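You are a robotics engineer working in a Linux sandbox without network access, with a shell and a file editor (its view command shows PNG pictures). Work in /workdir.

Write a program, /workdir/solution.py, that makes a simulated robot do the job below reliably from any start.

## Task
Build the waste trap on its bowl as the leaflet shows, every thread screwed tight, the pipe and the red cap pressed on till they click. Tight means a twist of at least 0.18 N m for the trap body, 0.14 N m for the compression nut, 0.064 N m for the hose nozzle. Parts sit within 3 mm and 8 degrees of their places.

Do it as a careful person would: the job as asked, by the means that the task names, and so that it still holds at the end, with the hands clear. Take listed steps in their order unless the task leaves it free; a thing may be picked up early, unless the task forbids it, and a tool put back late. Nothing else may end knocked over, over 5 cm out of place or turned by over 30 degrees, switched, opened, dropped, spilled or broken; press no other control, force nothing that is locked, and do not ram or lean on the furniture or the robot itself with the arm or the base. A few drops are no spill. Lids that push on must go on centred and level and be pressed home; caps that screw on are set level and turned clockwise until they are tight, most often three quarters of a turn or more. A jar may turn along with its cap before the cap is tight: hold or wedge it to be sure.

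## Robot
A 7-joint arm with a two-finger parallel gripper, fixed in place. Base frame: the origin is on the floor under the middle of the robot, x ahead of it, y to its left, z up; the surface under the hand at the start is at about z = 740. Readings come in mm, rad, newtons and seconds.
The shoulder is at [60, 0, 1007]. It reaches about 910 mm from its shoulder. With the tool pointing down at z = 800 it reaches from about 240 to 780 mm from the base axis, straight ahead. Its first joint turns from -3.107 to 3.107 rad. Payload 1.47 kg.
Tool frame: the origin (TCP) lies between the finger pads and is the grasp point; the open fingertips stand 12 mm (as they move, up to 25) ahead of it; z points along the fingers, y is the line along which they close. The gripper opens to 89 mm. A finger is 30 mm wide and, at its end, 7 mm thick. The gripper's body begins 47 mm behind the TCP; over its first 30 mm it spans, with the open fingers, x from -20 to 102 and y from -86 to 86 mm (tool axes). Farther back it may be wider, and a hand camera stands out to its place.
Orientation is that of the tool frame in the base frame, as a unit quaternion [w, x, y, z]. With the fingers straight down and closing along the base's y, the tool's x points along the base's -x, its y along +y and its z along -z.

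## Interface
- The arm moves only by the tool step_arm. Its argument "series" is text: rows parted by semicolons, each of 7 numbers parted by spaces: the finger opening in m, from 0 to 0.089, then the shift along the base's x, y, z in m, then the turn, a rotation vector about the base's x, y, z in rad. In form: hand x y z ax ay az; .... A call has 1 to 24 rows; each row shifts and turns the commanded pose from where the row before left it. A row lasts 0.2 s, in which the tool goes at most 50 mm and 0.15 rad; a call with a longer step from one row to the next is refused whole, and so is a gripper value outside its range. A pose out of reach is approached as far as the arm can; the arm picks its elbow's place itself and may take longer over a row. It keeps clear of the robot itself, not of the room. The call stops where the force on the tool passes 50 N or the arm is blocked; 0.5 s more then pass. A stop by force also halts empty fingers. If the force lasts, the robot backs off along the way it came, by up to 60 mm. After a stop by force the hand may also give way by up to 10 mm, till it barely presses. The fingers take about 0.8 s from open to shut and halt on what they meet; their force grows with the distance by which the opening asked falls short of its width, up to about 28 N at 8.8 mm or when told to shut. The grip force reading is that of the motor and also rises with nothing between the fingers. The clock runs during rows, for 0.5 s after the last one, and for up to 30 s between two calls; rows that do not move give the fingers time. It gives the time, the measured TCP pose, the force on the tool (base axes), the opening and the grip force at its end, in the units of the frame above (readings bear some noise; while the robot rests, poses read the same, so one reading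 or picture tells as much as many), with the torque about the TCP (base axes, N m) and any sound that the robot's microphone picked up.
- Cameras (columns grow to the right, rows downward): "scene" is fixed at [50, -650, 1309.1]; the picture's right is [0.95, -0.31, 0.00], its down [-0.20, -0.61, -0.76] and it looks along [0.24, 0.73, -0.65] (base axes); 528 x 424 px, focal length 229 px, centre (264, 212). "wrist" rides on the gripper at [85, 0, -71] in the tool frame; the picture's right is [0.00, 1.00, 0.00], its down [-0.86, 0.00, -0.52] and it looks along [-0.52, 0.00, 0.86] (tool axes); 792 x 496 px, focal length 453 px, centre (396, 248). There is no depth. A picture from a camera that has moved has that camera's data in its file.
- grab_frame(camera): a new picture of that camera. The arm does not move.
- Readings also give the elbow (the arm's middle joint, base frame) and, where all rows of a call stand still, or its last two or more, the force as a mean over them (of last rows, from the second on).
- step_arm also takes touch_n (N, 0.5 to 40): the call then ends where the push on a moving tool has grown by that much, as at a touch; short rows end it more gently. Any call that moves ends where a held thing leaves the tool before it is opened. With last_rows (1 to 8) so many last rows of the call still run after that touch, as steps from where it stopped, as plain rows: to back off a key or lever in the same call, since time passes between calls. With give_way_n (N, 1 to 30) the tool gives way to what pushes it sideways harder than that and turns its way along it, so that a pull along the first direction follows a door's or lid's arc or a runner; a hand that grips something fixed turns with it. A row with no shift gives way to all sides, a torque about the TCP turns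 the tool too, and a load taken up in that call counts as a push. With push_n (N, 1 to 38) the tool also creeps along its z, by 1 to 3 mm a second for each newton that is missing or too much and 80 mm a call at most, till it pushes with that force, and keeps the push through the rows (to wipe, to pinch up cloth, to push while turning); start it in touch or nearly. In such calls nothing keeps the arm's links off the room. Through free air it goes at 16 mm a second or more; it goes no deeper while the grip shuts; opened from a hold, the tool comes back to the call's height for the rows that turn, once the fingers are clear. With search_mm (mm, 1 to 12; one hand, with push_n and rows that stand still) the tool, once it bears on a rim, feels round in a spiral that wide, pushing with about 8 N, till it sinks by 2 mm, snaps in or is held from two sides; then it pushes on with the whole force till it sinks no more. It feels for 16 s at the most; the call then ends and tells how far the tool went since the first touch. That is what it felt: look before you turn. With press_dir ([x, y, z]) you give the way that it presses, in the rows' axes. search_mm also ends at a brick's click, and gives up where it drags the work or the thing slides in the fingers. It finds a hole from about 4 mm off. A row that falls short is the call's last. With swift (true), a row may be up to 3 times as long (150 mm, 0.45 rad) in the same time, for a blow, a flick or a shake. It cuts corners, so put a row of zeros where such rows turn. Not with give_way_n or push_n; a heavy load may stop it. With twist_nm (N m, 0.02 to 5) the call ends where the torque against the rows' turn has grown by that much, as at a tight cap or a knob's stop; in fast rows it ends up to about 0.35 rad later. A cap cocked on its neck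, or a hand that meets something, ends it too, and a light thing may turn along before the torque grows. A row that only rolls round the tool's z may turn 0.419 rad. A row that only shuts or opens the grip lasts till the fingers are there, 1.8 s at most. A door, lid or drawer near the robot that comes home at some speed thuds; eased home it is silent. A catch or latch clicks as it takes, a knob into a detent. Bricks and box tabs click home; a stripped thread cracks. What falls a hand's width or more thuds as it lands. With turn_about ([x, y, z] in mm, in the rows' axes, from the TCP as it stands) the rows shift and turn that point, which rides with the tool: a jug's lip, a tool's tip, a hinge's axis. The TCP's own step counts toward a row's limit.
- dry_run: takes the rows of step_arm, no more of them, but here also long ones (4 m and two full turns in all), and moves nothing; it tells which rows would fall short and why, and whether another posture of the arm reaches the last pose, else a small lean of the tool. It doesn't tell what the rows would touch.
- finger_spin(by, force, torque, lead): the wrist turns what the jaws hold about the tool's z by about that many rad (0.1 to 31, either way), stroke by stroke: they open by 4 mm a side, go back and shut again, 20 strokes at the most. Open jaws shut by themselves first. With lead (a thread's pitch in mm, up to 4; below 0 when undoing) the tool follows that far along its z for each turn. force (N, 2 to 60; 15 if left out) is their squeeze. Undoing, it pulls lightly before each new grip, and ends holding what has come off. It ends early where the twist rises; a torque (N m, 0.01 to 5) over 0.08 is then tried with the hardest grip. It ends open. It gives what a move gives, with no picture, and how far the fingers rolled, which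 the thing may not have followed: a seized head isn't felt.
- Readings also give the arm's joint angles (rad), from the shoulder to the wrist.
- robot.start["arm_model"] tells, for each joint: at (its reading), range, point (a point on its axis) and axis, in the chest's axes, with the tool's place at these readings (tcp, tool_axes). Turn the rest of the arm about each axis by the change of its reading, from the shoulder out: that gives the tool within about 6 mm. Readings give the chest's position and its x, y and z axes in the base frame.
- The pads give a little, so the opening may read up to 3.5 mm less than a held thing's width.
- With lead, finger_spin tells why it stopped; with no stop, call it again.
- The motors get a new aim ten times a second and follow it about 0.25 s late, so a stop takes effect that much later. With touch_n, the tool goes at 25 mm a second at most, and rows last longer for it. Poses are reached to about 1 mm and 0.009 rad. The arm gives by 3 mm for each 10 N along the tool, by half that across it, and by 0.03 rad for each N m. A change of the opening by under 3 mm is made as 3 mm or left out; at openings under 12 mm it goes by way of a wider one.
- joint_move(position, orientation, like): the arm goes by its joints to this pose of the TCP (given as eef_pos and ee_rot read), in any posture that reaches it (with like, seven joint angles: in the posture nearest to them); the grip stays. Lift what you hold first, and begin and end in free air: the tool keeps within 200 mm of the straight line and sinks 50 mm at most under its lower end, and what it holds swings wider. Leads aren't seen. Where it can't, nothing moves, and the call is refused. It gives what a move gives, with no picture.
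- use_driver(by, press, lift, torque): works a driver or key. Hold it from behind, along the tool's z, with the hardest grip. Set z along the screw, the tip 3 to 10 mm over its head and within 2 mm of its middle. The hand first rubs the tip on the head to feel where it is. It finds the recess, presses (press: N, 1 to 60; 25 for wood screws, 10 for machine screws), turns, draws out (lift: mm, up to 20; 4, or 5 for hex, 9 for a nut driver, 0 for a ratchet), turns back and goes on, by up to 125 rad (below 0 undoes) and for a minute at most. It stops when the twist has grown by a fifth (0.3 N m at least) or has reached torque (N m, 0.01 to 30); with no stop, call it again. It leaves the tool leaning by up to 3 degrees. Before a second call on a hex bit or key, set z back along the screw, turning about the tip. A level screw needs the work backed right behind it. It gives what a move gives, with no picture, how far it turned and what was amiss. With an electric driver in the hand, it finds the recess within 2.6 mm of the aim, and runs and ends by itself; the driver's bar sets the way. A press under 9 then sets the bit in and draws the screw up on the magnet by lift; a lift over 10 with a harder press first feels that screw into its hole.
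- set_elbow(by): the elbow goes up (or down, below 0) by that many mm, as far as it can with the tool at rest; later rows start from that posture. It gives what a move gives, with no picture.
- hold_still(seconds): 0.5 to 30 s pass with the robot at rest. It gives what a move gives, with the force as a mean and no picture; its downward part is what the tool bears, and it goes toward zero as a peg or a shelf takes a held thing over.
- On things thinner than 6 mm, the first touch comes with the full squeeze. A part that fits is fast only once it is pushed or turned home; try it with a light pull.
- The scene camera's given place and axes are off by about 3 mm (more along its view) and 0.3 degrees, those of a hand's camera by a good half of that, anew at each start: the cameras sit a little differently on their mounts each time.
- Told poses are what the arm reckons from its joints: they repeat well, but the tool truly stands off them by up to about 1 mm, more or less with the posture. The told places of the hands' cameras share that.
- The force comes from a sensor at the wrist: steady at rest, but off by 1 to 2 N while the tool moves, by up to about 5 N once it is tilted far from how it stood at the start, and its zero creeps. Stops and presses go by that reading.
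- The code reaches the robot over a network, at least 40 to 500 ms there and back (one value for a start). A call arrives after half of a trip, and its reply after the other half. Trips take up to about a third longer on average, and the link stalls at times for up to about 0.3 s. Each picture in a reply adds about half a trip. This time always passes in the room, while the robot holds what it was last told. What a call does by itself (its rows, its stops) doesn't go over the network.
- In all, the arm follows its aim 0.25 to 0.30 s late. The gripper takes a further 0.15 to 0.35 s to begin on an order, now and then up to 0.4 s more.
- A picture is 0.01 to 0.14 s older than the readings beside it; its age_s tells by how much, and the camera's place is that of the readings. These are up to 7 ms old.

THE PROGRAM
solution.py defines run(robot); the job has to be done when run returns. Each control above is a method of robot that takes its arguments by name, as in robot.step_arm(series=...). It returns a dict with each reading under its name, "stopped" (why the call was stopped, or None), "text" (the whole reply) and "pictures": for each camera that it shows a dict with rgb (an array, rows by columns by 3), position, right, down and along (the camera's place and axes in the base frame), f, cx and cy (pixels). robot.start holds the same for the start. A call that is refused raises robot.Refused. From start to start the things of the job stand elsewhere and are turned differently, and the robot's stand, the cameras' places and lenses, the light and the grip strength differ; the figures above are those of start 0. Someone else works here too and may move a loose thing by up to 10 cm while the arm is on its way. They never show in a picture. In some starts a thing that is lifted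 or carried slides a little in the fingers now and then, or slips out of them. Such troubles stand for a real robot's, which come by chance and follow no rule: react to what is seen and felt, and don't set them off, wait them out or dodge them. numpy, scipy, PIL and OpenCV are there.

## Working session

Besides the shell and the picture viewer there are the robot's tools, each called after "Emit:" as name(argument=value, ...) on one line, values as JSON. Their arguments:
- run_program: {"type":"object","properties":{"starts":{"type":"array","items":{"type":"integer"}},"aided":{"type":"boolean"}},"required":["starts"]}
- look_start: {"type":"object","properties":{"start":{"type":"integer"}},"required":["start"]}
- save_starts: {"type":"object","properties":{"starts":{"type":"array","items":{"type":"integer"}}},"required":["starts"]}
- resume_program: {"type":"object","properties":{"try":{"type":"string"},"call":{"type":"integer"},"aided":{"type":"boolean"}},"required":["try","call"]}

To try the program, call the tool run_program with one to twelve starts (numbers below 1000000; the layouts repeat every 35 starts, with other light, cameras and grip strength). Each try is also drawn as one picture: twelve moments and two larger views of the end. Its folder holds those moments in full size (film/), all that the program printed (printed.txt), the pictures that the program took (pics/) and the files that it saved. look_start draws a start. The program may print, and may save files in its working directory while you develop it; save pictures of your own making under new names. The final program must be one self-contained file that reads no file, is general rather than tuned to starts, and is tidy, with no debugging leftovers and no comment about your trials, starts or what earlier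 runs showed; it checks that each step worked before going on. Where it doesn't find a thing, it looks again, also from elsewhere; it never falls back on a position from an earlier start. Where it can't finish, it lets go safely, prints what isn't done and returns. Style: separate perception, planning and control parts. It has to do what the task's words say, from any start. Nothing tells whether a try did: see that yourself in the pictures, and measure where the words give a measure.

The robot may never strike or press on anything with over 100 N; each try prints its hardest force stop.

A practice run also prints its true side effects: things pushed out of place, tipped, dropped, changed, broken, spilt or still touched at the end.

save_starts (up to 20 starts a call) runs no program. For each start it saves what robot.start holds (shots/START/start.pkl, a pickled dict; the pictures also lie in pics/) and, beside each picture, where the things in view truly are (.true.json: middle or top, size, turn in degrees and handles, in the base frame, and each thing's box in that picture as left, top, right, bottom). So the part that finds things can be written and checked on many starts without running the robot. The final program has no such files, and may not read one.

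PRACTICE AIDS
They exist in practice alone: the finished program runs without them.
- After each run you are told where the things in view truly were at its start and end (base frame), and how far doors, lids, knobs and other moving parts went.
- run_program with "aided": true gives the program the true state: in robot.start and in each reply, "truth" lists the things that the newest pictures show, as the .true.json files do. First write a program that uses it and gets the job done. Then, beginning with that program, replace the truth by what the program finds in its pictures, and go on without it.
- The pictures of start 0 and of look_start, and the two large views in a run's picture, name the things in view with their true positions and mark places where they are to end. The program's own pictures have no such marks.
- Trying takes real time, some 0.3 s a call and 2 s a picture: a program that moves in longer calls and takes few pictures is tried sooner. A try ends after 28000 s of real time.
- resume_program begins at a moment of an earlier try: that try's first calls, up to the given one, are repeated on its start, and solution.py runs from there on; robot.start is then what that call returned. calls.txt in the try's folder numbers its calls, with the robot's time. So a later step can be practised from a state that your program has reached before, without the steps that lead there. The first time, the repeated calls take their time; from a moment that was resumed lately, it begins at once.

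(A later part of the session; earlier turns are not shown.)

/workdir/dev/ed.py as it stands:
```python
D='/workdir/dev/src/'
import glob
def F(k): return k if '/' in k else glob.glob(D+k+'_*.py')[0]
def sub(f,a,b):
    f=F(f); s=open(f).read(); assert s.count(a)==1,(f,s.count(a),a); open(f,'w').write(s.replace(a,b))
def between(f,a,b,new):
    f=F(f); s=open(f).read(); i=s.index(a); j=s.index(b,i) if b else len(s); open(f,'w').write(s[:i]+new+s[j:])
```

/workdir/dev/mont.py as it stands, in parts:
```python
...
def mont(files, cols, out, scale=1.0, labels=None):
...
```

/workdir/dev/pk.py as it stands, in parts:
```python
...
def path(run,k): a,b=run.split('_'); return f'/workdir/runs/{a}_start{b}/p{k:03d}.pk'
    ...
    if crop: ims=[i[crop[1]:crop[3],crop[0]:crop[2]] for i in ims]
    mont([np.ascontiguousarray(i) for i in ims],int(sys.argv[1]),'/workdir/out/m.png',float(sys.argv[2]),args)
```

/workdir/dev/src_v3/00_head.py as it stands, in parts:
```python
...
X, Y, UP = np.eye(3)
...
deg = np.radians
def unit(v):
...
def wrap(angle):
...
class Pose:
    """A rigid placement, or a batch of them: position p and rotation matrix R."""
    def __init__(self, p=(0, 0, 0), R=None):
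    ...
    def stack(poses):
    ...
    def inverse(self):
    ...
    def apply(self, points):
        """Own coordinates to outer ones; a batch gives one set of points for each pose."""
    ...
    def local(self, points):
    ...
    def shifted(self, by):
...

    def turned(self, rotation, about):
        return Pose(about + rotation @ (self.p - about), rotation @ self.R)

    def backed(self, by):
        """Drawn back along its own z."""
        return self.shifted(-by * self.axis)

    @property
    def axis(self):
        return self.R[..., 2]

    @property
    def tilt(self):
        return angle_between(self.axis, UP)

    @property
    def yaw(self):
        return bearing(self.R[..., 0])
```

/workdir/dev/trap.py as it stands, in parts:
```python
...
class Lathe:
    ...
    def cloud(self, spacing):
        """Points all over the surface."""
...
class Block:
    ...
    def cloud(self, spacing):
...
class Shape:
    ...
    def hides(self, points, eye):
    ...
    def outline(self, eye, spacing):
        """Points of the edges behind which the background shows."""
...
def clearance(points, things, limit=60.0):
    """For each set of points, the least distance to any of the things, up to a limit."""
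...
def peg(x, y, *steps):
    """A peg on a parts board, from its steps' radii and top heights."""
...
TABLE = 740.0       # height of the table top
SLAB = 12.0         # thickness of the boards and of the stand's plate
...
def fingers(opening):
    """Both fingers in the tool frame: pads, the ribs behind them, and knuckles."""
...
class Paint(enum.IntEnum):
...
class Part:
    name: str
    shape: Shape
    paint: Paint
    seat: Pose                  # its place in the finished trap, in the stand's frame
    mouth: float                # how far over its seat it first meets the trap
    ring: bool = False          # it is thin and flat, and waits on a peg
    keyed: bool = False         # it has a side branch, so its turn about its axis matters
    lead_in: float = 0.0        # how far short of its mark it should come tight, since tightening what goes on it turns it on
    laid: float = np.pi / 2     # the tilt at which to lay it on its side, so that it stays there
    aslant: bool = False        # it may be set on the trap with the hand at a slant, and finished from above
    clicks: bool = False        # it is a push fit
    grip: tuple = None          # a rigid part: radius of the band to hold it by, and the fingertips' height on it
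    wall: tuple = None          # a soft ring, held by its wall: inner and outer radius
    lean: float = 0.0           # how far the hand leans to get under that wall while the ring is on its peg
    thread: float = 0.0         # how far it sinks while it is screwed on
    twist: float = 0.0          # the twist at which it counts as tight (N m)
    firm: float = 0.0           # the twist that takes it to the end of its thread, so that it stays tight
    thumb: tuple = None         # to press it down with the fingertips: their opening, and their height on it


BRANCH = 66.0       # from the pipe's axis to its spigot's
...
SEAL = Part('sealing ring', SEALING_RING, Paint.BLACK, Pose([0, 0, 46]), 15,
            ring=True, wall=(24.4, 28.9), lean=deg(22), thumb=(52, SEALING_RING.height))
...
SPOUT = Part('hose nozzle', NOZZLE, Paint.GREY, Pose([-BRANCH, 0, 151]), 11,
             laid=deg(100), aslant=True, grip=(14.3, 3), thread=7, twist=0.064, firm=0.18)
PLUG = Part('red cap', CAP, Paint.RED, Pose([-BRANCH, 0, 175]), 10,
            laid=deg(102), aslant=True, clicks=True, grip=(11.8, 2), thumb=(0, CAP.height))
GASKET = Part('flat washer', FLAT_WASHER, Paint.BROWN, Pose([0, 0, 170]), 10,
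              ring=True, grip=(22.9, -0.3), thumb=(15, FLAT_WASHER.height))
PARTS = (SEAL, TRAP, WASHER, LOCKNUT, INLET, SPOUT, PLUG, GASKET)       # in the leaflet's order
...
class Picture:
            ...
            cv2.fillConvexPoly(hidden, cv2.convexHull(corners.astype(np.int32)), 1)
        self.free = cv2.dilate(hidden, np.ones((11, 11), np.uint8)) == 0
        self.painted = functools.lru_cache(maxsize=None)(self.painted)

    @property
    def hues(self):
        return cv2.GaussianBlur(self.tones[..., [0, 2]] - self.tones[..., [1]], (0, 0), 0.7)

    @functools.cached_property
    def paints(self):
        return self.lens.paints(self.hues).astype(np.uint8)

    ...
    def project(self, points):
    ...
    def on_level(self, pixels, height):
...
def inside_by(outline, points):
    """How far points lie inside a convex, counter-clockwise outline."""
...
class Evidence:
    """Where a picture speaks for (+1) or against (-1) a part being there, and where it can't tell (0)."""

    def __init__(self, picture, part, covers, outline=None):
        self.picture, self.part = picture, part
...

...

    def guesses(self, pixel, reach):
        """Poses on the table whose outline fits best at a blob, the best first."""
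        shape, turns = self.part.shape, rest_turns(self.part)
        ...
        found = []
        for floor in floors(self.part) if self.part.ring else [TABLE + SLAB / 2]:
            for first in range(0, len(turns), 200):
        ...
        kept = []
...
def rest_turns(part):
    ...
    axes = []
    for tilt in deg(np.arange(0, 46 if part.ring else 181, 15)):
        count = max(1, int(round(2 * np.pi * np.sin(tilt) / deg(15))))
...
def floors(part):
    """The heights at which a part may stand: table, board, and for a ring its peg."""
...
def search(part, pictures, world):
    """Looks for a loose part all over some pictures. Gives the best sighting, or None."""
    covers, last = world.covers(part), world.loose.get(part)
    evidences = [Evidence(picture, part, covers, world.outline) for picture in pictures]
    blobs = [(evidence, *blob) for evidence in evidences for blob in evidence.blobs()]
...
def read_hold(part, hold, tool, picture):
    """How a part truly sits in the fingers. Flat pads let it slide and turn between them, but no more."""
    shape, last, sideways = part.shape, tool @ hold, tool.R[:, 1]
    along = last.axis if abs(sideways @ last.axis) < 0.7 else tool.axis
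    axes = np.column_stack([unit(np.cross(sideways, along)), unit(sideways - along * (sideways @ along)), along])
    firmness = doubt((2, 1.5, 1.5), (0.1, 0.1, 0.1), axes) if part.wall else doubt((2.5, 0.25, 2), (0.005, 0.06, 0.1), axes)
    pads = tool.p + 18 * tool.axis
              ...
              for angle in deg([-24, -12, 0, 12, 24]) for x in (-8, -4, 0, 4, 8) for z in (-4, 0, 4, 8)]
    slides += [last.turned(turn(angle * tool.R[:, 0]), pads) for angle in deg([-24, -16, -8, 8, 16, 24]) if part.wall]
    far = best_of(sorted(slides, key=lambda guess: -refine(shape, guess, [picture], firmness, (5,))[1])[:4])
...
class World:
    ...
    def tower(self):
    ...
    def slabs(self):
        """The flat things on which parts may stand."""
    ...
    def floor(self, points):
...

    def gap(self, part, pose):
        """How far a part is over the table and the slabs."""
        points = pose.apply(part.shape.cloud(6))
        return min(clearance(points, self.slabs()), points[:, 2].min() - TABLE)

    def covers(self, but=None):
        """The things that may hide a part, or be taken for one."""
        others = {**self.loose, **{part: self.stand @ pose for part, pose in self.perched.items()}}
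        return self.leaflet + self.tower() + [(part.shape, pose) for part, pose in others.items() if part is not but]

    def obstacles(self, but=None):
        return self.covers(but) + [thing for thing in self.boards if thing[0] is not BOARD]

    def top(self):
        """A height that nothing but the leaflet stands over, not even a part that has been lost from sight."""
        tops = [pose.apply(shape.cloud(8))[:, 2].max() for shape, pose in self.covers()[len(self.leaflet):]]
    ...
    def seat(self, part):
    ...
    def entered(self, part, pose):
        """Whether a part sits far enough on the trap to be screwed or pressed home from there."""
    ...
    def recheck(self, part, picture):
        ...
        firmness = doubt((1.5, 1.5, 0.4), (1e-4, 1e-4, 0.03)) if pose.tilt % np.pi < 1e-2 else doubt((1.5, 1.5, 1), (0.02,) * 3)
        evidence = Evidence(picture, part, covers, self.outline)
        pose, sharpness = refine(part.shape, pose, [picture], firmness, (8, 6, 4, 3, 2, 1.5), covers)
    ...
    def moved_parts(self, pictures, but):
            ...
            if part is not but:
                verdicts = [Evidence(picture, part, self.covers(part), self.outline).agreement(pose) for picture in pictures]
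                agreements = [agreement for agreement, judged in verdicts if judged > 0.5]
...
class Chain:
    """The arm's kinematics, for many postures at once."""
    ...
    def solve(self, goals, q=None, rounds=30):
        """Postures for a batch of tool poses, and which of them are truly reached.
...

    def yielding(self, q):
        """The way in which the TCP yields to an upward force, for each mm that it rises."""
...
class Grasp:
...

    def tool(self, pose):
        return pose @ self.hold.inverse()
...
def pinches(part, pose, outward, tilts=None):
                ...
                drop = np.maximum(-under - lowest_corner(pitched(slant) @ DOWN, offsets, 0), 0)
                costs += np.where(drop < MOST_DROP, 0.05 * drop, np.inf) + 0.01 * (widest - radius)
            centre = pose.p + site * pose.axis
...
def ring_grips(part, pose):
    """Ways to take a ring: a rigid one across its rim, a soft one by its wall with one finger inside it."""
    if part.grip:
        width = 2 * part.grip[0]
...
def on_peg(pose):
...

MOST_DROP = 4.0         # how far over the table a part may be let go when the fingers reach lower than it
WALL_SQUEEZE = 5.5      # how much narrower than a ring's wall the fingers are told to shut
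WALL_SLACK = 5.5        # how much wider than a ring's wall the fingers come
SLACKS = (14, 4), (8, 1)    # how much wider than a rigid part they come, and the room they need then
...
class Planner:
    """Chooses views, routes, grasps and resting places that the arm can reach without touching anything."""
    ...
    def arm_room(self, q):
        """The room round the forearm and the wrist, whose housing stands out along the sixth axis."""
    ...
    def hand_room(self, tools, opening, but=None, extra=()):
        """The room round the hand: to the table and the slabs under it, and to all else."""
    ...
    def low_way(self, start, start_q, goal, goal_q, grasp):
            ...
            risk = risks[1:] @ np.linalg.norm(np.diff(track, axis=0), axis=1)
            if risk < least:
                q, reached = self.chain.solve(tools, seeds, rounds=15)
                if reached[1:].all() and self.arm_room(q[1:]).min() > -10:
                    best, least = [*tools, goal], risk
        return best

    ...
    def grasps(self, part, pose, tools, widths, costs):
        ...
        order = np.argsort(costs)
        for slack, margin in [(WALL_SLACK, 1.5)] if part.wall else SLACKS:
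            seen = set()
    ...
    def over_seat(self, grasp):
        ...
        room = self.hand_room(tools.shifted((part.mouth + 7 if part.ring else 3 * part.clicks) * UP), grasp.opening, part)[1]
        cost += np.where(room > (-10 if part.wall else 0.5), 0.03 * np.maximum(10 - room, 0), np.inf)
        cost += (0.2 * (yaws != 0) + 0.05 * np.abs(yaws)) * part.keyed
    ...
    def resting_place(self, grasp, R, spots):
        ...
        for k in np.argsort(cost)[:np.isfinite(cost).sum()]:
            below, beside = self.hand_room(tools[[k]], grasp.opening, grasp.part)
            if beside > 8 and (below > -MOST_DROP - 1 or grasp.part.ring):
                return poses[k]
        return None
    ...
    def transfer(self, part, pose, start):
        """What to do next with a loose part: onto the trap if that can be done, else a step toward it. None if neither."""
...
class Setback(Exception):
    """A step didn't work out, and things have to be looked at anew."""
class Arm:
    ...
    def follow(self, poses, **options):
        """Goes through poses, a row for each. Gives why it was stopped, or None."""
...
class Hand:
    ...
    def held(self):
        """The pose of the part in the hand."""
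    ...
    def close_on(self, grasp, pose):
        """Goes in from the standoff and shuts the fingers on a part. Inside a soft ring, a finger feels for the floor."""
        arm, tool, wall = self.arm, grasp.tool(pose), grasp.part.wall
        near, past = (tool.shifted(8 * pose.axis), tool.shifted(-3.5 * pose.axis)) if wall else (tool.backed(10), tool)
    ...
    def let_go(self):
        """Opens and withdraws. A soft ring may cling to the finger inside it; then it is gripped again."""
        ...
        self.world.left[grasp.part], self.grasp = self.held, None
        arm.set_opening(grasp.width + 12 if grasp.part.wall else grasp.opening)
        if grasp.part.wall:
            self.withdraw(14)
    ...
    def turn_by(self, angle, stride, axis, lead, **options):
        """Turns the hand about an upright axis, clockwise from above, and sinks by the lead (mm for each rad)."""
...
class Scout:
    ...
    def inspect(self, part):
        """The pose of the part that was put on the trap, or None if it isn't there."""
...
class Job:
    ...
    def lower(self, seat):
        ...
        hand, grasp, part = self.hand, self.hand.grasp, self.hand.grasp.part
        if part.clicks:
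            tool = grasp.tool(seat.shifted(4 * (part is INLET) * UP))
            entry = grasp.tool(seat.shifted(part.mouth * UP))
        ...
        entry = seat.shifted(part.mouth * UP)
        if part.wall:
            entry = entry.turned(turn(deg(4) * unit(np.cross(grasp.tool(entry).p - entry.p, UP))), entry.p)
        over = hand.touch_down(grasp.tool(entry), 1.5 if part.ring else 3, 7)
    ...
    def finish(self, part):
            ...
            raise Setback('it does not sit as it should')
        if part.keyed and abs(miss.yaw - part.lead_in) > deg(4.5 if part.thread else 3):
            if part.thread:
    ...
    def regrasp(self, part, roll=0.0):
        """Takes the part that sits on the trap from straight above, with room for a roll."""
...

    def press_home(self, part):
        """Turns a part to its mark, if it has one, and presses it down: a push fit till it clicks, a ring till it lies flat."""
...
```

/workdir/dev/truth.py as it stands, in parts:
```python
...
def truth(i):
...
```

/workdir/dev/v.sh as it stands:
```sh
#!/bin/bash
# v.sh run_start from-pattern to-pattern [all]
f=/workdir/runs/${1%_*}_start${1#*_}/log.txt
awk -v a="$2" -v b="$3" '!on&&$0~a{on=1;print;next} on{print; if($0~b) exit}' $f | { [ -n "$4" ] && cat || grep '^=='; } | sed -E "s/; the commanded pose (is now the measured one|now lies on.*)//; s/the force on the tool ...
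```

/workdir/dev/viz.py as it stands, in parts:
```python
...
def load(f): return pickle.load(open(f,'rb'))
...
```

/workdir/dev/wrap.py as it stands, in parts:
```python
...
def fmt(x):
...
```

```bash
cd /workdir; W=175 dev/v.sh 044_20 '= inlet pipe call' '= END' | grep -v -E 'carry|^= hover\(|track_stand' | head -50;  W=175 dev/v.sh 044_27 '= inlet pipe call' '= hose nozzle call' | grep -v -E 'carry|^= hover\(|track_stand' | tail -32; sed -n 1,210p dev/src/20_vision.py | sed -n 60,210p
```

```text
= ======== inlet pipe call 288 cpu 81
= find_loose(inlet pipe) #288 t=656
= search(inlet pipe [pic44 pic45]) -> S(<[671.6 160.5 764.7] t40.0 y161.4> o0.98 s0.56 m1.19) mid[632.7 187.8 784.3] true@0:[633.0, 187.0, 784.0] t40 y-19.0 z[711.0, 856.0] cp
= find_loose -> <[671.6 160.5 764.7] t40.0 y161.4> 
= transfer() -> T(G(w55/69 <[-14.4 0. 94.9] t170.0 y-37.2>) rest None) 
= pick(G(w55/69 <[-14.4 0. 94.9] t170.0 y-37.2>)) #295 t=666
= recheck(inlet pipe pic46) -> <[671.1 160.7 765.1] t40.3 y161.5> mid[632.1 188.1 784.5] true@0:[633.0, 187.0, 784.0] t40 y-19.0 z[711.0, 856.0]
= close_on() -> None 
= read_hold() -> <[-15.3 -0.2 95.2] t169.8 y-37.4> true@0:[633.0, 187.0, 808.0] t40 y-19.0 z[736.0, 880.0]
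= set_on() #308 t=690
= read_hold() -> <[-14.6 0.3 95.4] t170.1 y-37.1> true@0:[382.0, 376.0, 934.0] t0 y-138.0 z[889.0, 979.0]
= hover -> <[363.2 359. 830.5] t0.0 y41.6> 
= touch_down() -> None 
= press_home(inlet pipe) #317 t=726
= touch_down() -> 1.09 
= press() -> 15.3 
= thumb(inlet pipe 46) -> [15.3 0.093] 
= press_home SETBACK it did not click
= recover() #338 t=755
= inspect(inlet pipe) #340 t=758
= read_on_trap() -> S(<[363.4 359.2 831.9] t0.9 y44.5> o0.98 s0.53 m1.18) mid[381.4 377.2 876.5] true@0:[381.0, 377.0, 876.0] t1 y-135.0 z[830.0, 922.0] cpu5
= inspect -> <[363.4 359.2 831.9] t0.9 y44.5> 
= press_home(inlet pipe) #348 t=768
= regrasp(inlet pipe 0.0531) #348 t=768
= close_on() -> None 
= touch_down() -> 1.21 
= press() -> 10.4 
= thumb(inlet pipe 46) -> [10.4 0.814] 
= press_home SETBACK it did not click
= recover() #375 t=814
= inspect(inlet pipe) #377 t=816
= read_on_trap() -> S(<[363.6 359.4 831.4] t0.8 y45.2> o0.98 s0.51 m1.15) mid[381.3 377.5 876.1] true@0:[381.0, 377.0, 876.0] t1 y-135.0 z[830.0, 921.0] cpu5
= inspect -> <[363.6 359.4 831.4] t0.8 y45.2> 
= press_home(inlet pipe) #385 t=827
= regrasp(inlet pipe 0.0648) #385 t=827
= close_on() -> None 
= touch_down() -> 1.25 
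= HEARD ['heard: snap'] #415
= press() -> 28.6 
= thumb(inlet pipe 46) -> [28.6 -0.147] 
= inspect(inlet pipe) #418 t=880
= read_on_trap() -> S(<[363.6 359.2 829.9] t0.3 y45.9> o0.98 s0.52 m1.16) mid[380.7 377.1 875. ] true@0:[380.0, 377.0, 875.0] t0 y-134.0 z[830.0, 920.0] cpu5
= inspect -> <[363.6 359.2 829.9] t0.3 y45.9> 
= recover() #426 t=891
= inspect(inlet pipe) #428 t=900
= read_on_trap() -> S(<[363.4 359.2 829.8] t0.4 y45.9> o0.98 s0.51 m1.16) mid[380.4 377.1 874.9] true@0:[380.0, 377.0, 875.0] t0 y-134.0 z[830.0, 920.0] cpu5
= inspect -> <[363.4 359.2 829.8] t0.4 y45.9> 
= press_home(inlet pipe) #436 t=911
= regrasp(inlet pipe 0.0743) #436 t=911
= close_on() -> None 
= find_loose(inlet pipe) #311 t=659
= search(inlet pipe [pic52 pic53]) -> S(<[585.3 138.8 771.7] t83.7 y72.4> o0.97 s0.50 m1.13) mid[550.3 176.5 771.9] true@0:[550.0, 177.0, 771.0] t84 y-108.0 z[729.0, 812.0] cp
= find_loose -> <[585.3 138.8 771.7] t83.7 y72.4> 
= transfer() -> T(G(w55/69 <[-37. 0. 85.] t150.0 y80.3>) rest None) 
= pick(G(w55/69 <[-37. 0. 85.] t150.0 y80.3>)) #322 t=672
= recheck(inlet pipe pic54) -> <[584.5 138.8 772. ] t84.7 y72.1> mid[549.7 176.5 771.5] true@0:[550.0, 177.0, 771.0] t84 y-108.0 z[729.0, 812.0]
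= close_on() -> None 
= read_hold() -> <[-36.8 -0.1 85.7] t149.6 y80.4> true@0:[550.0, 176.0, 796.0] t85 y-108.0 z[754.0, 837.0]
= set_on() #335 t=694
= read_hold() -> <[-35. -0.2 86.4] t150.5 y80.2> true@0:[427.0, 364.0, 935.0] t0 y114.0 z[889.0, 980.0]
= hover -> <[417. 385.7 831.1] t0.0 y-66.8> 
= touch_down() -> None 
= press_home(inlet pipe) #344 t=726
= touch_down() -> 0.603 
= press() -> 22.1 
= thumb(inlet pipe 46) -> [22.1 0.403] 
= press_home SETBACK it did not click
= recover() #367 t=755
= inspect(inlet pipe) #369 t=758
= read_on_trap() -> S(<[417.1 385.6 831.7] t0.5 y-64.5> o0.98 s0.48 m1.13) mid[428. 362.9 876.5] true@0:[428.0, 363.0, 876.0] t1 y115.0 z[830.0, 922.0] cpu5
= inspect -> <[417.1 385.6 831.7] t0.5 y-64.5> 
= press_home(inlet pipe) #376 t=764
= regrasp(inlet pipe 0.0417) #376 t=764
= close_on() -> None 
= touch_down() -> 0.688 
= HEARD ['heard: snap'] #404
= press() -> 18.9 
= thumb(inlet pipe 46) -> [18.9 -0.212] 
= inspect(inlet pipe) #407 t=811
= read_on_trap() -> S(<[417.1 385.6 830.1] t0.4 y-67.7> o0.98 s0.46 m1.11) mid[426.5 363. 875.2] true@0:[426.0, 363.0, 875.0] t0 y112.0 z[830.0, 920.0] cpu5
= inspect -> <[417.1 385.6 830.1] t0.4 y-67.7> 
= ======== hose nozzle call 414 cpu 125

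    def painted(self, paint):
        """Where the picture has this paint. Thin rings blur, so they are also told by contrast."""
        if paint not in (Paint.BLACK, Paint.BLUE):
            return self.paints == paint
        width = np.ones((int(12 * self.f / (self.camera.p[2] - TABLE)) | 1,) * 2, np.uint8)
        if paint == Paint.BLUE:
            blue = ((self.hues - self.lens.cast) @ [-1, 1]).astype(np.float32)
            return (self.paints == paint) | (blue > 0.15) & (cv2.morphologyEx(blue, cv2.MORPH_TOPHAT, width) > 0.25)
        dip = cv2.morphologyEx(self.tones.max(-1), cv2.MORPH_BLACKHAT, width)
        return (dip > 0.2) & (self.paints == Paint.GREY) | (dip > 0.6) & (self.paints == Paint.WOOD)

    def project(self, points):
        local = self.camera.local(points)
        return self.centre + self.f * local[..., :2] / np.maximum(local[..., 2:], 1e-3)

    def rays(self, pixels):
        flat = (np.asarray(pixels, float) - self.centre) / self.f
        return unit(np.concatenate([flat, np.ones_like(flat[..., :1])], -1) @ self.camera.R.T)

    def on_level(self, pixels, height):
        rays = self.rays(pixels)
        return self.camera.p + rays * (height - self.camera.p[2]) / np.minimum(rays[..., 2:], -1e-3)

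    def frames(self, pixels):
        return np.all((pixels >= 3) & (pixels < self.size - 3), -1)

    def shows(self, pixels):
        """Whether pixels lie in the frame and clear of the fingers."""
        at = np.clip(np.round(pixels), 0, self.size - 1).astype(int)
        return self.frames(pixels) & self.free[at[..., 1], at[..., 0]]

    @staticmethod
    def sample(image, pixels):
        pixels = pixels.astype(np.float32)
        return cv2.remap(image, pixels[..., 0], pixels[..., 1], cv2.INTER_LINEAR, borderMode=cv2.BORDER_REPLICATE)


def edge_spacing(picture, pose):
    return max(1.0, 4 * np.linalg.norm(pose.p - picture.camera.p) / picture.f)


def match_edges(picture, shape, pose, reach, covers, masked):
    """Pairs the edges that the shape should show with edges in the picture, within reach (pixels).

    Gives the points (base frame), their normals in the picture, how far along these the picture's
    edge lies, and how clear it is (0 to 1).
    """
    eye = picture.camera.p
    points, tangents, _ = shape.edges(pose.local(eye), edge_spacing(picture, pose))
    points, tangents = pose.apply(points), tangents @ pose.R.T
    pixels = picture.project(points)
    keep = picture.shows(pixels) if masked else picture.frames(pixels)
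    for other, at in covers:
        keep &= ~other.hides(at.local(points), at.local(eye))
    points, pixels = points[keep], pixels[keep]
    if not len(points):
        return points, pixels, np.zeros(0), np.zeros(0)
    along = unit(picture.project(points + 0.1 * tangents[keep]) - pixels)
    normals = np.column_stack([along[:, 1], -along[:, 0]])
    offsets = np.arange(-np.ceil(reach) - 1.5, np.ceil(reach) + 1.6, 0.5)
    line = pixels[:, None] + offsets[:, None] * normals[:, None]
    tones = sum(picture.sample(picture.tones, line + s * along[:, None]) for s in (-1.2, 0, 1.2)) / 3
    slope = tones[:, 2:] - tones[:, :-2]
    grey = slope.mean(-1, keepdims=True)
    strength = np.sqrt(grey[..., 0] ** 2 + 4 * np.sum((slope - grey) ** 2, -1))
    left, middle, right = strength[:, :-2], strength[:, 1:-1], strength[:, 2:]
    offsets = offsets[2:-2]
    clear = middle ** 2 / (middle ** 2 + 0.05 ** 2)
    merit = ((middle >= left) & (middle > right)) * clear * middle ** 0.4 * np.exp(-(offsets / reach) ** 2)
    rows, best = np.arange(len(points)), merit.argmax(1)
    left, middle, right = left[rows, best], middle[rows, best], right[rows, best]
    fine = np.clip(0.25 * (right - left) / np.maximum(2 * middle - left - right, 1e-6), -0.3, 0.3)
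    return points, normals, offsets[best] + fine, clear[rows, best] * (merit[rows, best] > 0)


def edge_gradients(picture, points, normals):
    """How far each edge moves along its normal (pixels) for each mm that its point moves."""
    local = picture.camera.local(points)
    depth = local[:, 2:]
    return picture.f / depth * np.hstack([normals, -np.sum(normals * local[:, :2], 1, keepdims=True) / depth]) @ picture.camera.R.T


def edge_equations(picture, shape, pose, reach, covers, masked=True):
    """Rows for a least-squares step of the pose (shift, turn) and of the camera, with misses and weights."""
    points, normals, miss, clear = match_edges(picture, shape, pose, reach, covers, masked)
    pull = edge_gradients(picture, points, normals)
    own = pull @ picture.camera.R
    rows = np.hstack([pull, np.cross(points - pose.p, pull), -own, -np.cross(picture.camera.local(points), own)])
    return rows, miss, clear / (1 + (2 * miss / reach) ** 2)


def doubt(shifts, turns, axes=np.eye(3)):
    """How firmly a fit keeps to its guess, given how far that may be off along and about some axes."""
    return block_diag(*(axes @ np.diag(1 / np.square(spread)) @ axes.T for spread in (shifts, turns)))


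def fit_step(pose, guess, firmness, rows, miss, weight):
    """One least-squares step of a pose."""
    drift = np.r_[pose.p - guess.p, turn_vector(pose.R @ guess.R.T)]
    step = np.linalg.solve(rows.T @ (rows * weight[:, None]) + firmness, rows.T @ (weight * miss) - firmness @ drift)
    return Pose(pose.p + step[:3], turn(step[3:]) @ pose.R)


def refine(shape, guess, pictures, firmness, reaches=(10, 7, 5, 3, 2, 1.5), covers=()):
    """Fits a shape's edges to pictures. Gives its pose and the share of its edges that were found."""
    pose, sharpness = guess, 0.0
    for reach in reaches:
        found = [edge_equations(picture, shape, pose, reach, covers) for picture in pictures]
        rows, miss, weight = (np.concatenate(column) for column in zip(*found))
        if len(miss) < 10:
            return pose, 0.0
        pose, sharpness = fit_step(pose, guess, firmness, rows[:, :6], miss, weight / reach ** 2), weight.mean()
    return pose, sharpness


class PadOutline:
    """The far edge and the end of each open finger pad in the tool frame, as the hand camera sees them."""

    def __init__(self, opening):
        self.corner = np.array([-15.7, opening / 2 + 0.7, fingertip(opening) - 0.9])

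    def edges(self, eye, spacing):
        runs = [(self.corner + length * along, along) for along in (X, -UP) for length in np.arange(5, 25, spacing / 2)]
        points, tangents = np.array(runs).swapaxes(0, 1)
        return np.vstack([points, points * [1, -1, 1]]), np.vstack([tangents, tangents]), None


def calibrate(lens, pictures, slabs, opening):
    """Finds how the hand camera truly sits, from the finger pads near by and from slabs on the table far off.

    slabs are pairs of shape and pose; they are given back with their poses mended.
    """
    count, start = len(slabs), [pose for _, pose in slabs]
    firmness = 1 / np.r_[np.tile([20, 20, 0.7, 1e-5, 1e-5, 0.05], count), 2, 2, 2, 0.004, 0.004, 0.004] ** 2
    for reach in (12, 8, 6, 4, 3, 2, 1.5, 1.5):
        drift = [np.r_[pose.p - first.p, 0, 0, 0] for (_, pose), first in zip(slabs, start)]
        left, right = np.diag(firmness), -firmness * np.concatenate([*drift, lens.mount.p, turn_vector(lens.mount.R)])
        for picture in pictures:
            for k, (shape, pose) in enumerate([*slabs, (PadOutline(opening), picture.tool)]):
                rows, miss, weight = edge_equations(picture, shape, pose, reach, (), masked=k < count)
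                wide = np.zeros((len(rows), len(firmness)))
                wide[:, 6 * k:6 * k + 6], wide[:, -6:] = rows[:, :6], rows[:, 6:]
                left += wide.T @ (wide * weight[:, None]) / reach ** 2
                right += wide.T @ (weight * miss) / reach ** 2
        steps = np.linalg.solve(left, right).reshape(-1, 6)
        slabs = [(shape, Pose(pose.p + step[:3], turn(step[3:]) @ pose.R)) for (shape, pose), step in zip(slabs, steps)]
        lens.mount = lens.mount @ Pose(steps[-1, :3], turn(steps[-1, 3:]))
        for picture in pictures:
            picture.camera = picture.told @ lens.mount
    return slabs
```

```bash
cd /workdir; cp -r dev/src dev/src_v4; cat > /tmp/e1.py <<'E'
import sys; sys.path.insert(0,'/workdir/dev')
from ed import *
# ---- rings near the trap
between('26','    def __init__(self, picture, part, covers, outline=None):','    @functools.cached_property','''    def __init__(self, picture, part, world):
        self.picture, self.part, self.tower = picture, part, world.tower()
        painted = picture.painted(part.paint)
        open_to_trap = ~self.blind(self.tower)
        if part.ring:       # the trap has none of a ring's paint, so a ring shows even in front of it
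            open_to_trap |= cv2.dilate(painted.astype(np.uint8), np.ones((11, 11), np.uint8)) > 0
        known = picture.free & open_to_trap & ~self.blind(world.others(part), world.outline)
        murky = (picture.tones.max(-1) < np.log(50)) | (picture.paints == Paint.BROWN) & (part.paint == Paint.RED)
        self.signs = (np.where(painted, 1, np.where(murky, 0, -1)) * known).astype(np.float32)

    def blind(self, things, outline=None):
        """The pixels that show one of some things, or what lies beyond the table's outline."""
        picture = self.picture
        pixels = np.stack(np.meshgrid(*(np.arange(1.5, n, 4) for n in picture.size)), -1)
        eye, ends = picture.camera.p, picture.on_level(pixels, TABLE).reshape(-1, 3)
        blind = np.zeros(len(ends), bool) if outline is None else inside_by(outline, ends) < 4
        for shape, pose in things:
            near = np.linalg.norm(np.cross(pose.apply(shape.middle) - eye, unit(ends - eye)), axis=1) < shape.radius + 2
            blind[near] |= shape.hides(pose.local(ends[near]), pose.local(eye))
        blind = cv2.dilate(blind.reshape(pixels.shape[:2]).astype(np.uint8), np.ones((3, 3), np.uint8))
        return cv2.resize(blind, tuple(picture.size), interpolation=cv2.INTER_NEAREST) > 0

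''')
sub('26','''    def guesses(self, pixel, reach):
        """Poses on the table whose outline fits best at a blob, the best first."""''','''    def levels(self, pixel):
        """The heights at which to try the part's lowest point. A ring may also hang anywhere on the trap."""
        if not self.part.ring:
            return [TABLE + SLAB / 2]
        heights = TABLE + np.arange(40, 200, 14.0)
        apart = clearance(self.picture.on_level(pixel, heights[:, None])[:, None], self.tower)
        return [*floors(self.part), *heights[apart < self.part.shape.radius]]

    def guesses(self, pixel, reach):
        """Resting poses whose outline fits best at a blob, the best first."""''')
sub('26','for floor in floors(self.part) if self.part.ring else [TABLE + SLAB / 2]:','for floor in self.levels(pixel):')
sub('26','np.arange(0, 46 if part.ring else 181, 15)','np.arange(0, 76 if part.ring else 181, 15)')
sub('26','Evidence(picture, part, covers, world.outline) for picture','Evidence(picture, part, world) for picture')
sub('28','evidence = Evidence(picture, part, covers, self.outline)','evidence = Evidence(picture, part, self)')
sub('28','Evidence(picture, part, self.covers(part), self.outline).agreement','Evidence(picture, part, self).agreement')
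between('28','    def gap(self, part, pose):','    def obstacles(','''    def gap(self, part, pose):
        """How far a part is from anything that it could rest on: the table, the slabs and the trap."""
        points = pose.apply(part.shape.cloud(6))
        return min(clearance(points, self.slabs() + self.tower()), points[:, 2].min() - TABLE)

    def others(self, but=None):
        """The leaflet and the parts that are not home yet."""
        parts = {**self.loose, **{part: self.stand @ pose for part, pose in self.perched.items()}}
        return self.leaflet + [(part.shape, pose) for part, pose in parts.items() if part is not but]

    def covers(self, but=None):
        """The things that may hide a part, or be taken for one."""
        return self.others(but) + self.tower()

''')
# ---- wall grips for every ring
sub('15','''    grip: tuple = None          # a rigid part: radius of the band to hold it by, and the fingertips' height on it
    wall: tuple = None          # a soft ring, held by its wall: inner and outer radius
''','''    grip: tuple = None          # to hold it across: radius of the band, and the fingertips' height on it
    wall: tuple = None          # to hold a ring by its wall: inner and outer radius
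''')
sub('15','''height on it


BRANCH''','''height on it

    def by_wall(self, width):
        """Whether fingers that are so far apart hold it by its wall."""
        return self.ring and width < self.wall[0]


BRANCH''')
sub('15','ring=True, grip=(22.9, -0.3), thumb','ring=True, grip=(22.9, -0.3), wall=(18.3, 22.9), thumb')
sub('15','laid=deg(100), aslant=True, grip','laid=deg(100), grip')
sub('15','laid=deg(102), aslant=True, clicks','laid=deg(102), clicks')
sub('40','''    def tool(self, pose):''','''    @property
    def by_wall(self):
        return self.part.by_wall(self.width)

    def tool(self, pose):''')
sub('40','''a rigid one across its rim, a soft one by its wall with one finger inside it."""
    if part.grip:''','''by its wall with one finger inside it, or across if it is stiff enough while on its peg."""
    if part.grip and on_peg(pose):''')
sub('40','[(WALL_SLACK, 1.5)] if part.wall else SLACKS','[(WALL_SLACK, 1.5)] if part.by_wall(widths.max(initial=0)) else SLACKS')
sub('40','(-10 if part.wall else 0.5)','(-10 if grasp.by_wall else 0.5)')
sub('50','grasp.tool(pose), grasp.part.wall','grasp.tool(pose), grasp.by_wall')
sub('50','''grasp.width + 12 if grasp.part.wall else grasp.opening)
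        if grasp.part.wall:''','''grasp.width + 12 if grasp.by_wall else grasp.opening)
        if grasp.by_wall:''')
sub('60','        if part.wall:\n','        if grasp.by_wall:\n')
sub('26','''    shape, last, sideways = part.shape, tool @ hold, tool.R[:, 1]
''','''    shape, last, sideways, by_wall = part.shape, tool @ hold, tool.R[:, 1], part.by_wall(picture.opening)
''')
sub('26','axes) if part.wall else doubt','axes) if by_wall else doubt')
sub('26','16, 24]) if part.wall]','16, 24]) if by_wall]')
# ---- carrying: follow the joints as the arm will
sub('30','''    def yielding(self, q):''','''    def follow(self, tools, q):
        """The postures that the arm goes through along tool poses, or None if it falls short or has to swing a joint round."""
        postures = [q]
        for tool in tools:
            (q,), (reached,) = self.solve(Pose.stack([tool]), q, rounds=8)
            if not reached or np.abs(q - postures[-1]).max() > 0.7:
                return None
            postures.append(q)
        return np.array(postures[1:])

    def yielding(self, q):''')
sub('40','''            if risk < least:
                q, reached = self.chain.solve(tools, seeds, rounds=15)
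                if reached[1:].all() and self.arm_room(q[1:]).min() > -10:
                    best, least = [*tools, goal], risk
''','''            q = self.chain.follow(tools[1:], start_q) if risk < least else None
            if q is not None and self.arm_room(q).min() > -10 and np.abs(q[-1] - goal_q).max() < 1.3:
                best, least = [*tools, goal], risk
''')
# ---- standing small parts up
sub('40','costs += np.where(drop < MOST_DROP, 0.05 * drop, np.inf)','costs += np.where(drop < (MOST_DROP / 2 if lying else MOST_DROP), 0.05 * drop, np.inf)')
sub('40','MOST_DROP = 4.0 ','MOST_DROP = 8.0 ')
sub('40','''            below, beside = self.hand_room(tools[[k]], grasp.opening, grasp.part)
            if beside > 8 and (below > -MOST_DROP - 1 or grasp.part.ring):
''','''            drop = max(world.floor(poses.p[k]) - tools[k].apply(fingers(round(grasp.opening)).cloud(6))[:, 2].min(), 0)
            below, beside = self.hand_room(tools[[k]].shifted(drop * UP), grasp.opening, grasp.part)
            if beside > 8 and below > -1 and drop < MOST_DROP + 1:
''')
# ---- the pipe is turned to its mark before it clicks
between('60','    def press_home(self, part):','        if part.clicks:\n            wanted','''    def face(self, part):
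        """Turns a part that sits loosely on the trap to its mark. It springs back a little when it is let go."""
        hand, world = self.hand, self.world
        for _ in range(4):
            seen = self.scout.inspect(part)
            if seen is None or not world.entered(part, seen):
                raise Setback('it is not on the trap')
            roll = wrap(seen.yaw - world.seat(part).yaw)
            if abs(roll) < deg(2):
                return
            self.regrasp(part, roll)
            hand.turn_by(wrap(hand.held.yaw - world.seat(part).yaw) + np.sign(roll) * deg(1.5), 0.1, hand.held.p, 0, twist_nm=0.5)
            world.perched[part] = world.stand.inverse() @ hand.held
            hand.let_go()
        if abs(roll) > deg(5):
            raise Setback('it does not turn')

    def press_home(self, part):
        """Presses a part down: a push fit till it clicks, and a ring till it lies flat."""
        arm = self.arm
        self.hand.let_go()
        if part.keyed and arm.clicks == self.clicks:
            self.face(part)
''')
sub('60','deg(4.5 if part.thread else 3)','deg(4.5 if part.thread else 7)')
E
python3 /tmp/e1.py && python3 dev/build.py && grep -n "Evidence(" dev/*.py | grep -v "^dev/trap" | head; cat dev/data.py | head -40; sed -n 1,80p dev/src/00_head.py
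```

```text
import sys; sys.path.insert(0,'/workdir/dev')
from viz import *
def data(s):
    D=load(f'/workdir/data/{s}.pk')
    for d in D.values(): d['rgb']=cv2.imdecode(d['png'],1)
    return D
def alltruth(D,upto=None):
    names={}
    for k,d in D.items():
        for t in d['truth'] or []: names[t['name']]=t
        if k==upto: break
    return names
def tpose(t): return Pose([*t['centre'][:2],740],yawed(deg(t['yaw'])))
def pics(D,keys,lens): 
    out=[]
    for k in keys:
        if k in D: d=D[k]; p=Picture(d,lens,Pose(d['p'],d['R']),d['w']); p.rgb=d['rgb']; out.append(p)
    return out
import glob,time
ALL=sorted(int(f.split('/')[-1][:-3]) for f in glob.glob('/workdir/data/*.pk'))
SURVEY=[f's{i}' for i in range(7)]
TN={'red cap':'blanking cap'}
def terr(part,pose,T):
    t=T.get(TN.get(part.name,part.name))
    if pose is None: return 'NONE'
    if t is None: return 'notruth'
    c=pose.apply(part.shape.middle); tl=np.degrees(pose.tilt)
    return f"{np.linalg.norm(c-t['centre']):.1f}/{tl-t['tilt']:.0f}"
def layout(D):
    lens=Lens(); P=pics(D,SURVEY,lens); lens.balance(P)
    G=Ground(P,TABLE+SLAB,[360,200],850); B=find_boards(P,G); S=find_stand(P,G)
    G0=Ground(P,TABLE,[360,200],850); out=find_table(G0,B+[(PLATE,S)]); L=find_leaflet(P,G0,out)
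    return lens,P,B,S,out,L
import os
def prepared(s):
    D=data(s); f=f'/workdir/data/{s}.lay'
    if not os.path.exists(f):
        lens,P,B,S,out,L=layout(D); C=pics(D,['b0','b1','b2','b3'],lens); lens.mount,_=calibrate(BOWL,tpose(alltruth(D)['trap bowl stand']),C); pickle.dump((lens,S,out,L),open(f,'wb'))
    lens,S,out,L=load(f); return D,lens,[(LEAFLET,L),(BOWL,S),(LUG,S)],out
def two(D,lens,part):
"""Builds the waste trap on its bowl as the leaflet shows.

Sections: geometry, the kit's shapes, perception, planning, control, and the job itself.
Lengths are in mm and angles in rad; poses are in the base frame unless said otherwise.
"""
import copy
import enum
import functools
import itertools
from dataclasses import dataclass

import cv2
import numpy as np
from scipy import ndimage
from scipy.linalg import block_diag
from scipy.spatial.transform import Rotation


# ======================================================================================
# Geometry
# ======================================================================================

X, Y, UP = np.eye(3)
DOWN = np.diag([-1.0, 1.0, -1.0])       # the tool's axes when it points straight down
deg = np.radians


def unit(v):
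    v = np.asarray(v, float)
    return v / np.maximum(np.linalg.norm(v, axis=-1, keepdims=True), 1e-12)


def turn(vector):
    """Rotation matrices of rotation vectors."""
    return Rotation.from_rotvec(vector).as_matrix()


def turn_vector(matrix):
    return Rotation.from_matrix(matrix).as_rotvec()


def yawed(angle):
    return turn(np.multiply.outer(angle, UP))


def pitched(angle):
    return turn(np.multiply.outer(angle, Y))


def heading(angle):
    angle = np.asarray(angle, float)
    return np.stack([np.cos(angle), np.sin(angle), np.zeros_like(angle)], -1)


def bearing(v):
    v = np.asarray(v)
    return np.arctan2(v[..., 1], v[..., 0])


def wrap(angle):
    return (angle + np.pi) % (2 * np.pi) - np.pi


def angle_between(a, b):
    return np.arccos(np.clip(np.sum(unit(a) * unit(b), -1), -1, 1))


def swing(a, b):
    """The shortest rotation that takes direction a to direction b."""
    axis = np.cross(a, b)
    if np.linalg.norm(axis) < 1e-9:
        axis = np.cross(a, X if abs(a[0]) < 0.9 else Y)
    return turn(unit(axis) * angle_between(a, b))


def flat_distance(a, b):
    return np.linalg.norm((np.asarray(a) - b)[..., :2], axis=-1)


class Pose:
```

```bash
cd /workdir; (python3 /tmp/t4.py 2 3 5 18 19 20 21 22 23 27 28 31 > /tmp/t4a.txt 2>&1 &) ; cat > /tmp/t7.py <<'E'
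import sys,pickle; sys.path.insert(0,'/workdir/dev')
import wrap as dev, time
from pk import picture
from trap import *
for run,ks,part in (('044_19',(18,19),SEAL),('044_19',(20,21),SEAL),('044_19',(46,47),SEAL),('044_24',(75,76),GASKET),('044_24',(71,72),GASKET)):
    p,w=picture(run,ks[0]); P=[p]+[picture(run,k,w)[0] for k in ks[1:]]
    t0=time.time(); s=search(part,P,w); t=P[-1].truth[part.name]
    print(run,ks,dev.fmt(s),s and s.pose.apply(part.shape.middle),t['centre'],t['tilt'],f'{time.time()-t0:.1f}s')
    if s:
        pl=Planner(Chain(pickle.load(open(f'/workdir/shots/{run[4:]}/start.pkl','rb'))),w); w.loose[part]=s.pose
        T=pl.transfer(part,s.pose,pl.chain.solve(Pose.stack([P[-1].tool]))[0][0]); print('  ',dev.fmt(T),T and dev.fmt(T.grasp.tool(s.pose)))
E
python3 /tmp/t7.py
```

```text
044_19 (18, 19) S(<[517.6 163.6 789.3] t48.6 y-12.6> o0.61 s0.37 m0.75) [518.8 164.7 790.5] [517.0, 164.0, 788.0] 46 1.5s
   T(G(w10/15 <[ 0.  23.1 29.4] t169.0 y59.5>) rest None) <[507.2 193.2 809.6] t132.7 y64.0>
044_19 (20, 21) None None [517.0, 164.0, 788.0] 46 1.7s
044_19 (46, 47) S(<[517.6 163.4 789.3] t48.2 y-14.2> o0.59 s0.38 m0.74) [518.7 164.5 790.6] [517.0, 164.0, 788.0] 46 1.4s
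   T(G(w10/15 <[ 0.  23.1 29.4] t169.0 y59.5>) rest None) <[507.6 193.5 809.3] t132.8 y61.3>
044_24 (75, 76) S(<[538.6 338.7 752.3] t0.0 y6.9> o0.85 s0.78 m1.56) [538.6 338.7 754.3] [538.0, 340.0, 754.0] 0 0.7s
   T(G(w12/18 <[ 0.  16.2 25.7] t180.0 y30.0>) rest None) <[528.8 351.7 778. ] t180.0 y36.9>
044_24 (71, 72) S(<[555.  175.7 766.3] t0.0 y-1.0> o0.90 s0.76 m1.45) [555.  175.7 768.3] [555.0, 177.0, 768.0] 0 0.8s
   T(G(w46/60 <[ 0.   0.  23.2] t180.0 y15.0>) rest None) <[555.  175.7 789.5] t180.0 y14.0>
```

```bash
cd /workdir; sed -n 1,60p dev/src/20_vision.py; cat > /tmp/t8.py <<'E'
import sys,pickle; sys.path.insert(0,'/workdir/dev')
import wrap as dev, time
from pk import picture
from mont import mont
from trap import *
ims=[]
for k in (18,19,20,21):
    p,w=picture('044_19',k); e=Evidence(p,SEAL,w); u,v=p.project(np.array([517,164,788.])).astype(int); r=110 if k<20 else 70
    sl=np.s_[max(v-r,0):v+r,max(u-r,0):u+r]
    pal=np.array([[90,130,170],[220,180,110],[180,180,180],[0,160,0],[0,0,255],[255,0,0],[130,70,20],[0,0,0]],np.uint8)
    for im in (p.rgb,pal[p.paints],np.repeat(((e.signs+1)*127).astype(np.uint8)[...,None],3,2)): ims.append(cv2.resize(im[sl],(330,330)))
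mont([ims[3*j+i] for i in range(3) for j in range(4)],4,'/workdir/out/m.png',1,None)
E
python3 /tmp/t8.py; cat /tmp/t4a.txt
```

```text
# ======================================================================================
# Perception
# ======================================================================================

class Lens:
    """What has been learnt about the hand camera: how it truly sits, and its colour cast."""

    # log(red / green) and log(blue / green) of each paint but black
    HUES = np.array([(-0.18, 0.14), (0.16, -0.30), (0.02, -0.05), (-0.13, -0.11), (-0.34, 0.42), (0.74, -0.13), (0.37, -0.23)])

    def __init__(self):
        self.mount = Pose()
        self.cast = np.zeros(2)
        self.offsets = []

    def place(self, frame, tool):
        """The camera's told place, less the steady offset by which it differs from the arm's own reckoning."""
        axes = np.column_stack([frame['right'], frame['down'], frame['along']])
        self.offsets.append(frame['position'] - tool.apply(CAMERA.p))
        return Pose(frame['position'] - np.median(self.offsets, 0), Rotation.from_matrix(axes).as_matrix())

    def paints(self, hues):
        return np.argmin([np.sum((hues - self.cast - hue) ** 2, -1) for hue in self.HUES], 0)

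    def balance(self, pictures):
        """Takes the cast from the table and the boards."""
        hues = np.concatenate([picture.hues[picture.free][::20] for picture in pictures])
        for _ in range(3):
            paints = self.paints(hues)
            found = [np.median(hues[paints == p], 0) - self.HUES[p] for p in (Paint.CLOTH, Paint.WOOD) if np.any(paints == p)]
            self.cast = np.mean(found, 0) if found else self.cast


class Picture:
    """One frame of the hand camera, with its geometry. The fingers are masked out, and so is a load (a shape in the tool frame)."""

    def __init__(self, frame, lens, tool, opening, load=None):
        self.told = lens.place(frame, tool)
        self.lens, self.tool, self.f, self.opening = lens, self.told @ CAMERA.inverse(), frame['f'], opening
        self.centre = np.array([frame['cx'], frame['cy']]) - 0.5
        self.size = np.array(frame['rgb'].shape[1::-1])
        self.tones = cv2.GaussianBlur(np.log(frame['rgb'].astype(np.float32) + 12), (0, 0), 0.7)
        self.camera = self.told @ lens.mount
        hidden = np.zeros(self.size[::-1], np.uint8)
        for piece in fingers(round(opening)).pieces + (load.pieces if load else ()):
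            corners = np.clip(self.project(tool.apply(piece.cloud(8))), -1e4, 1e4)
            cv2.fillConvexPoly(hidden, cv2.convexHull(corners.astype(np.int32)), 1)
        self.free = cv2.dilate(hidden, np.ones((11, 11), np.uint8)) == 0
        self.painted = functools.lru_cache(maxsize=None)(self.painted)

    @property
    def hues(self):
        return cv2.GaussianBlur(self.tones[..., [0, 2]] - self.tones[..., [1]], (0, 0), 0.7)

    def paints(self):
        return self.lens.paints(self.hues).astype(np.uint8)

 2 |body 0>0(10,10) | nut 0>0(10,10) |pipe 41>0(-25,20) | cap 180>102(58,-20) 102>102(0,0) 102>102(0,0) 102>102(0,0) |sher
```

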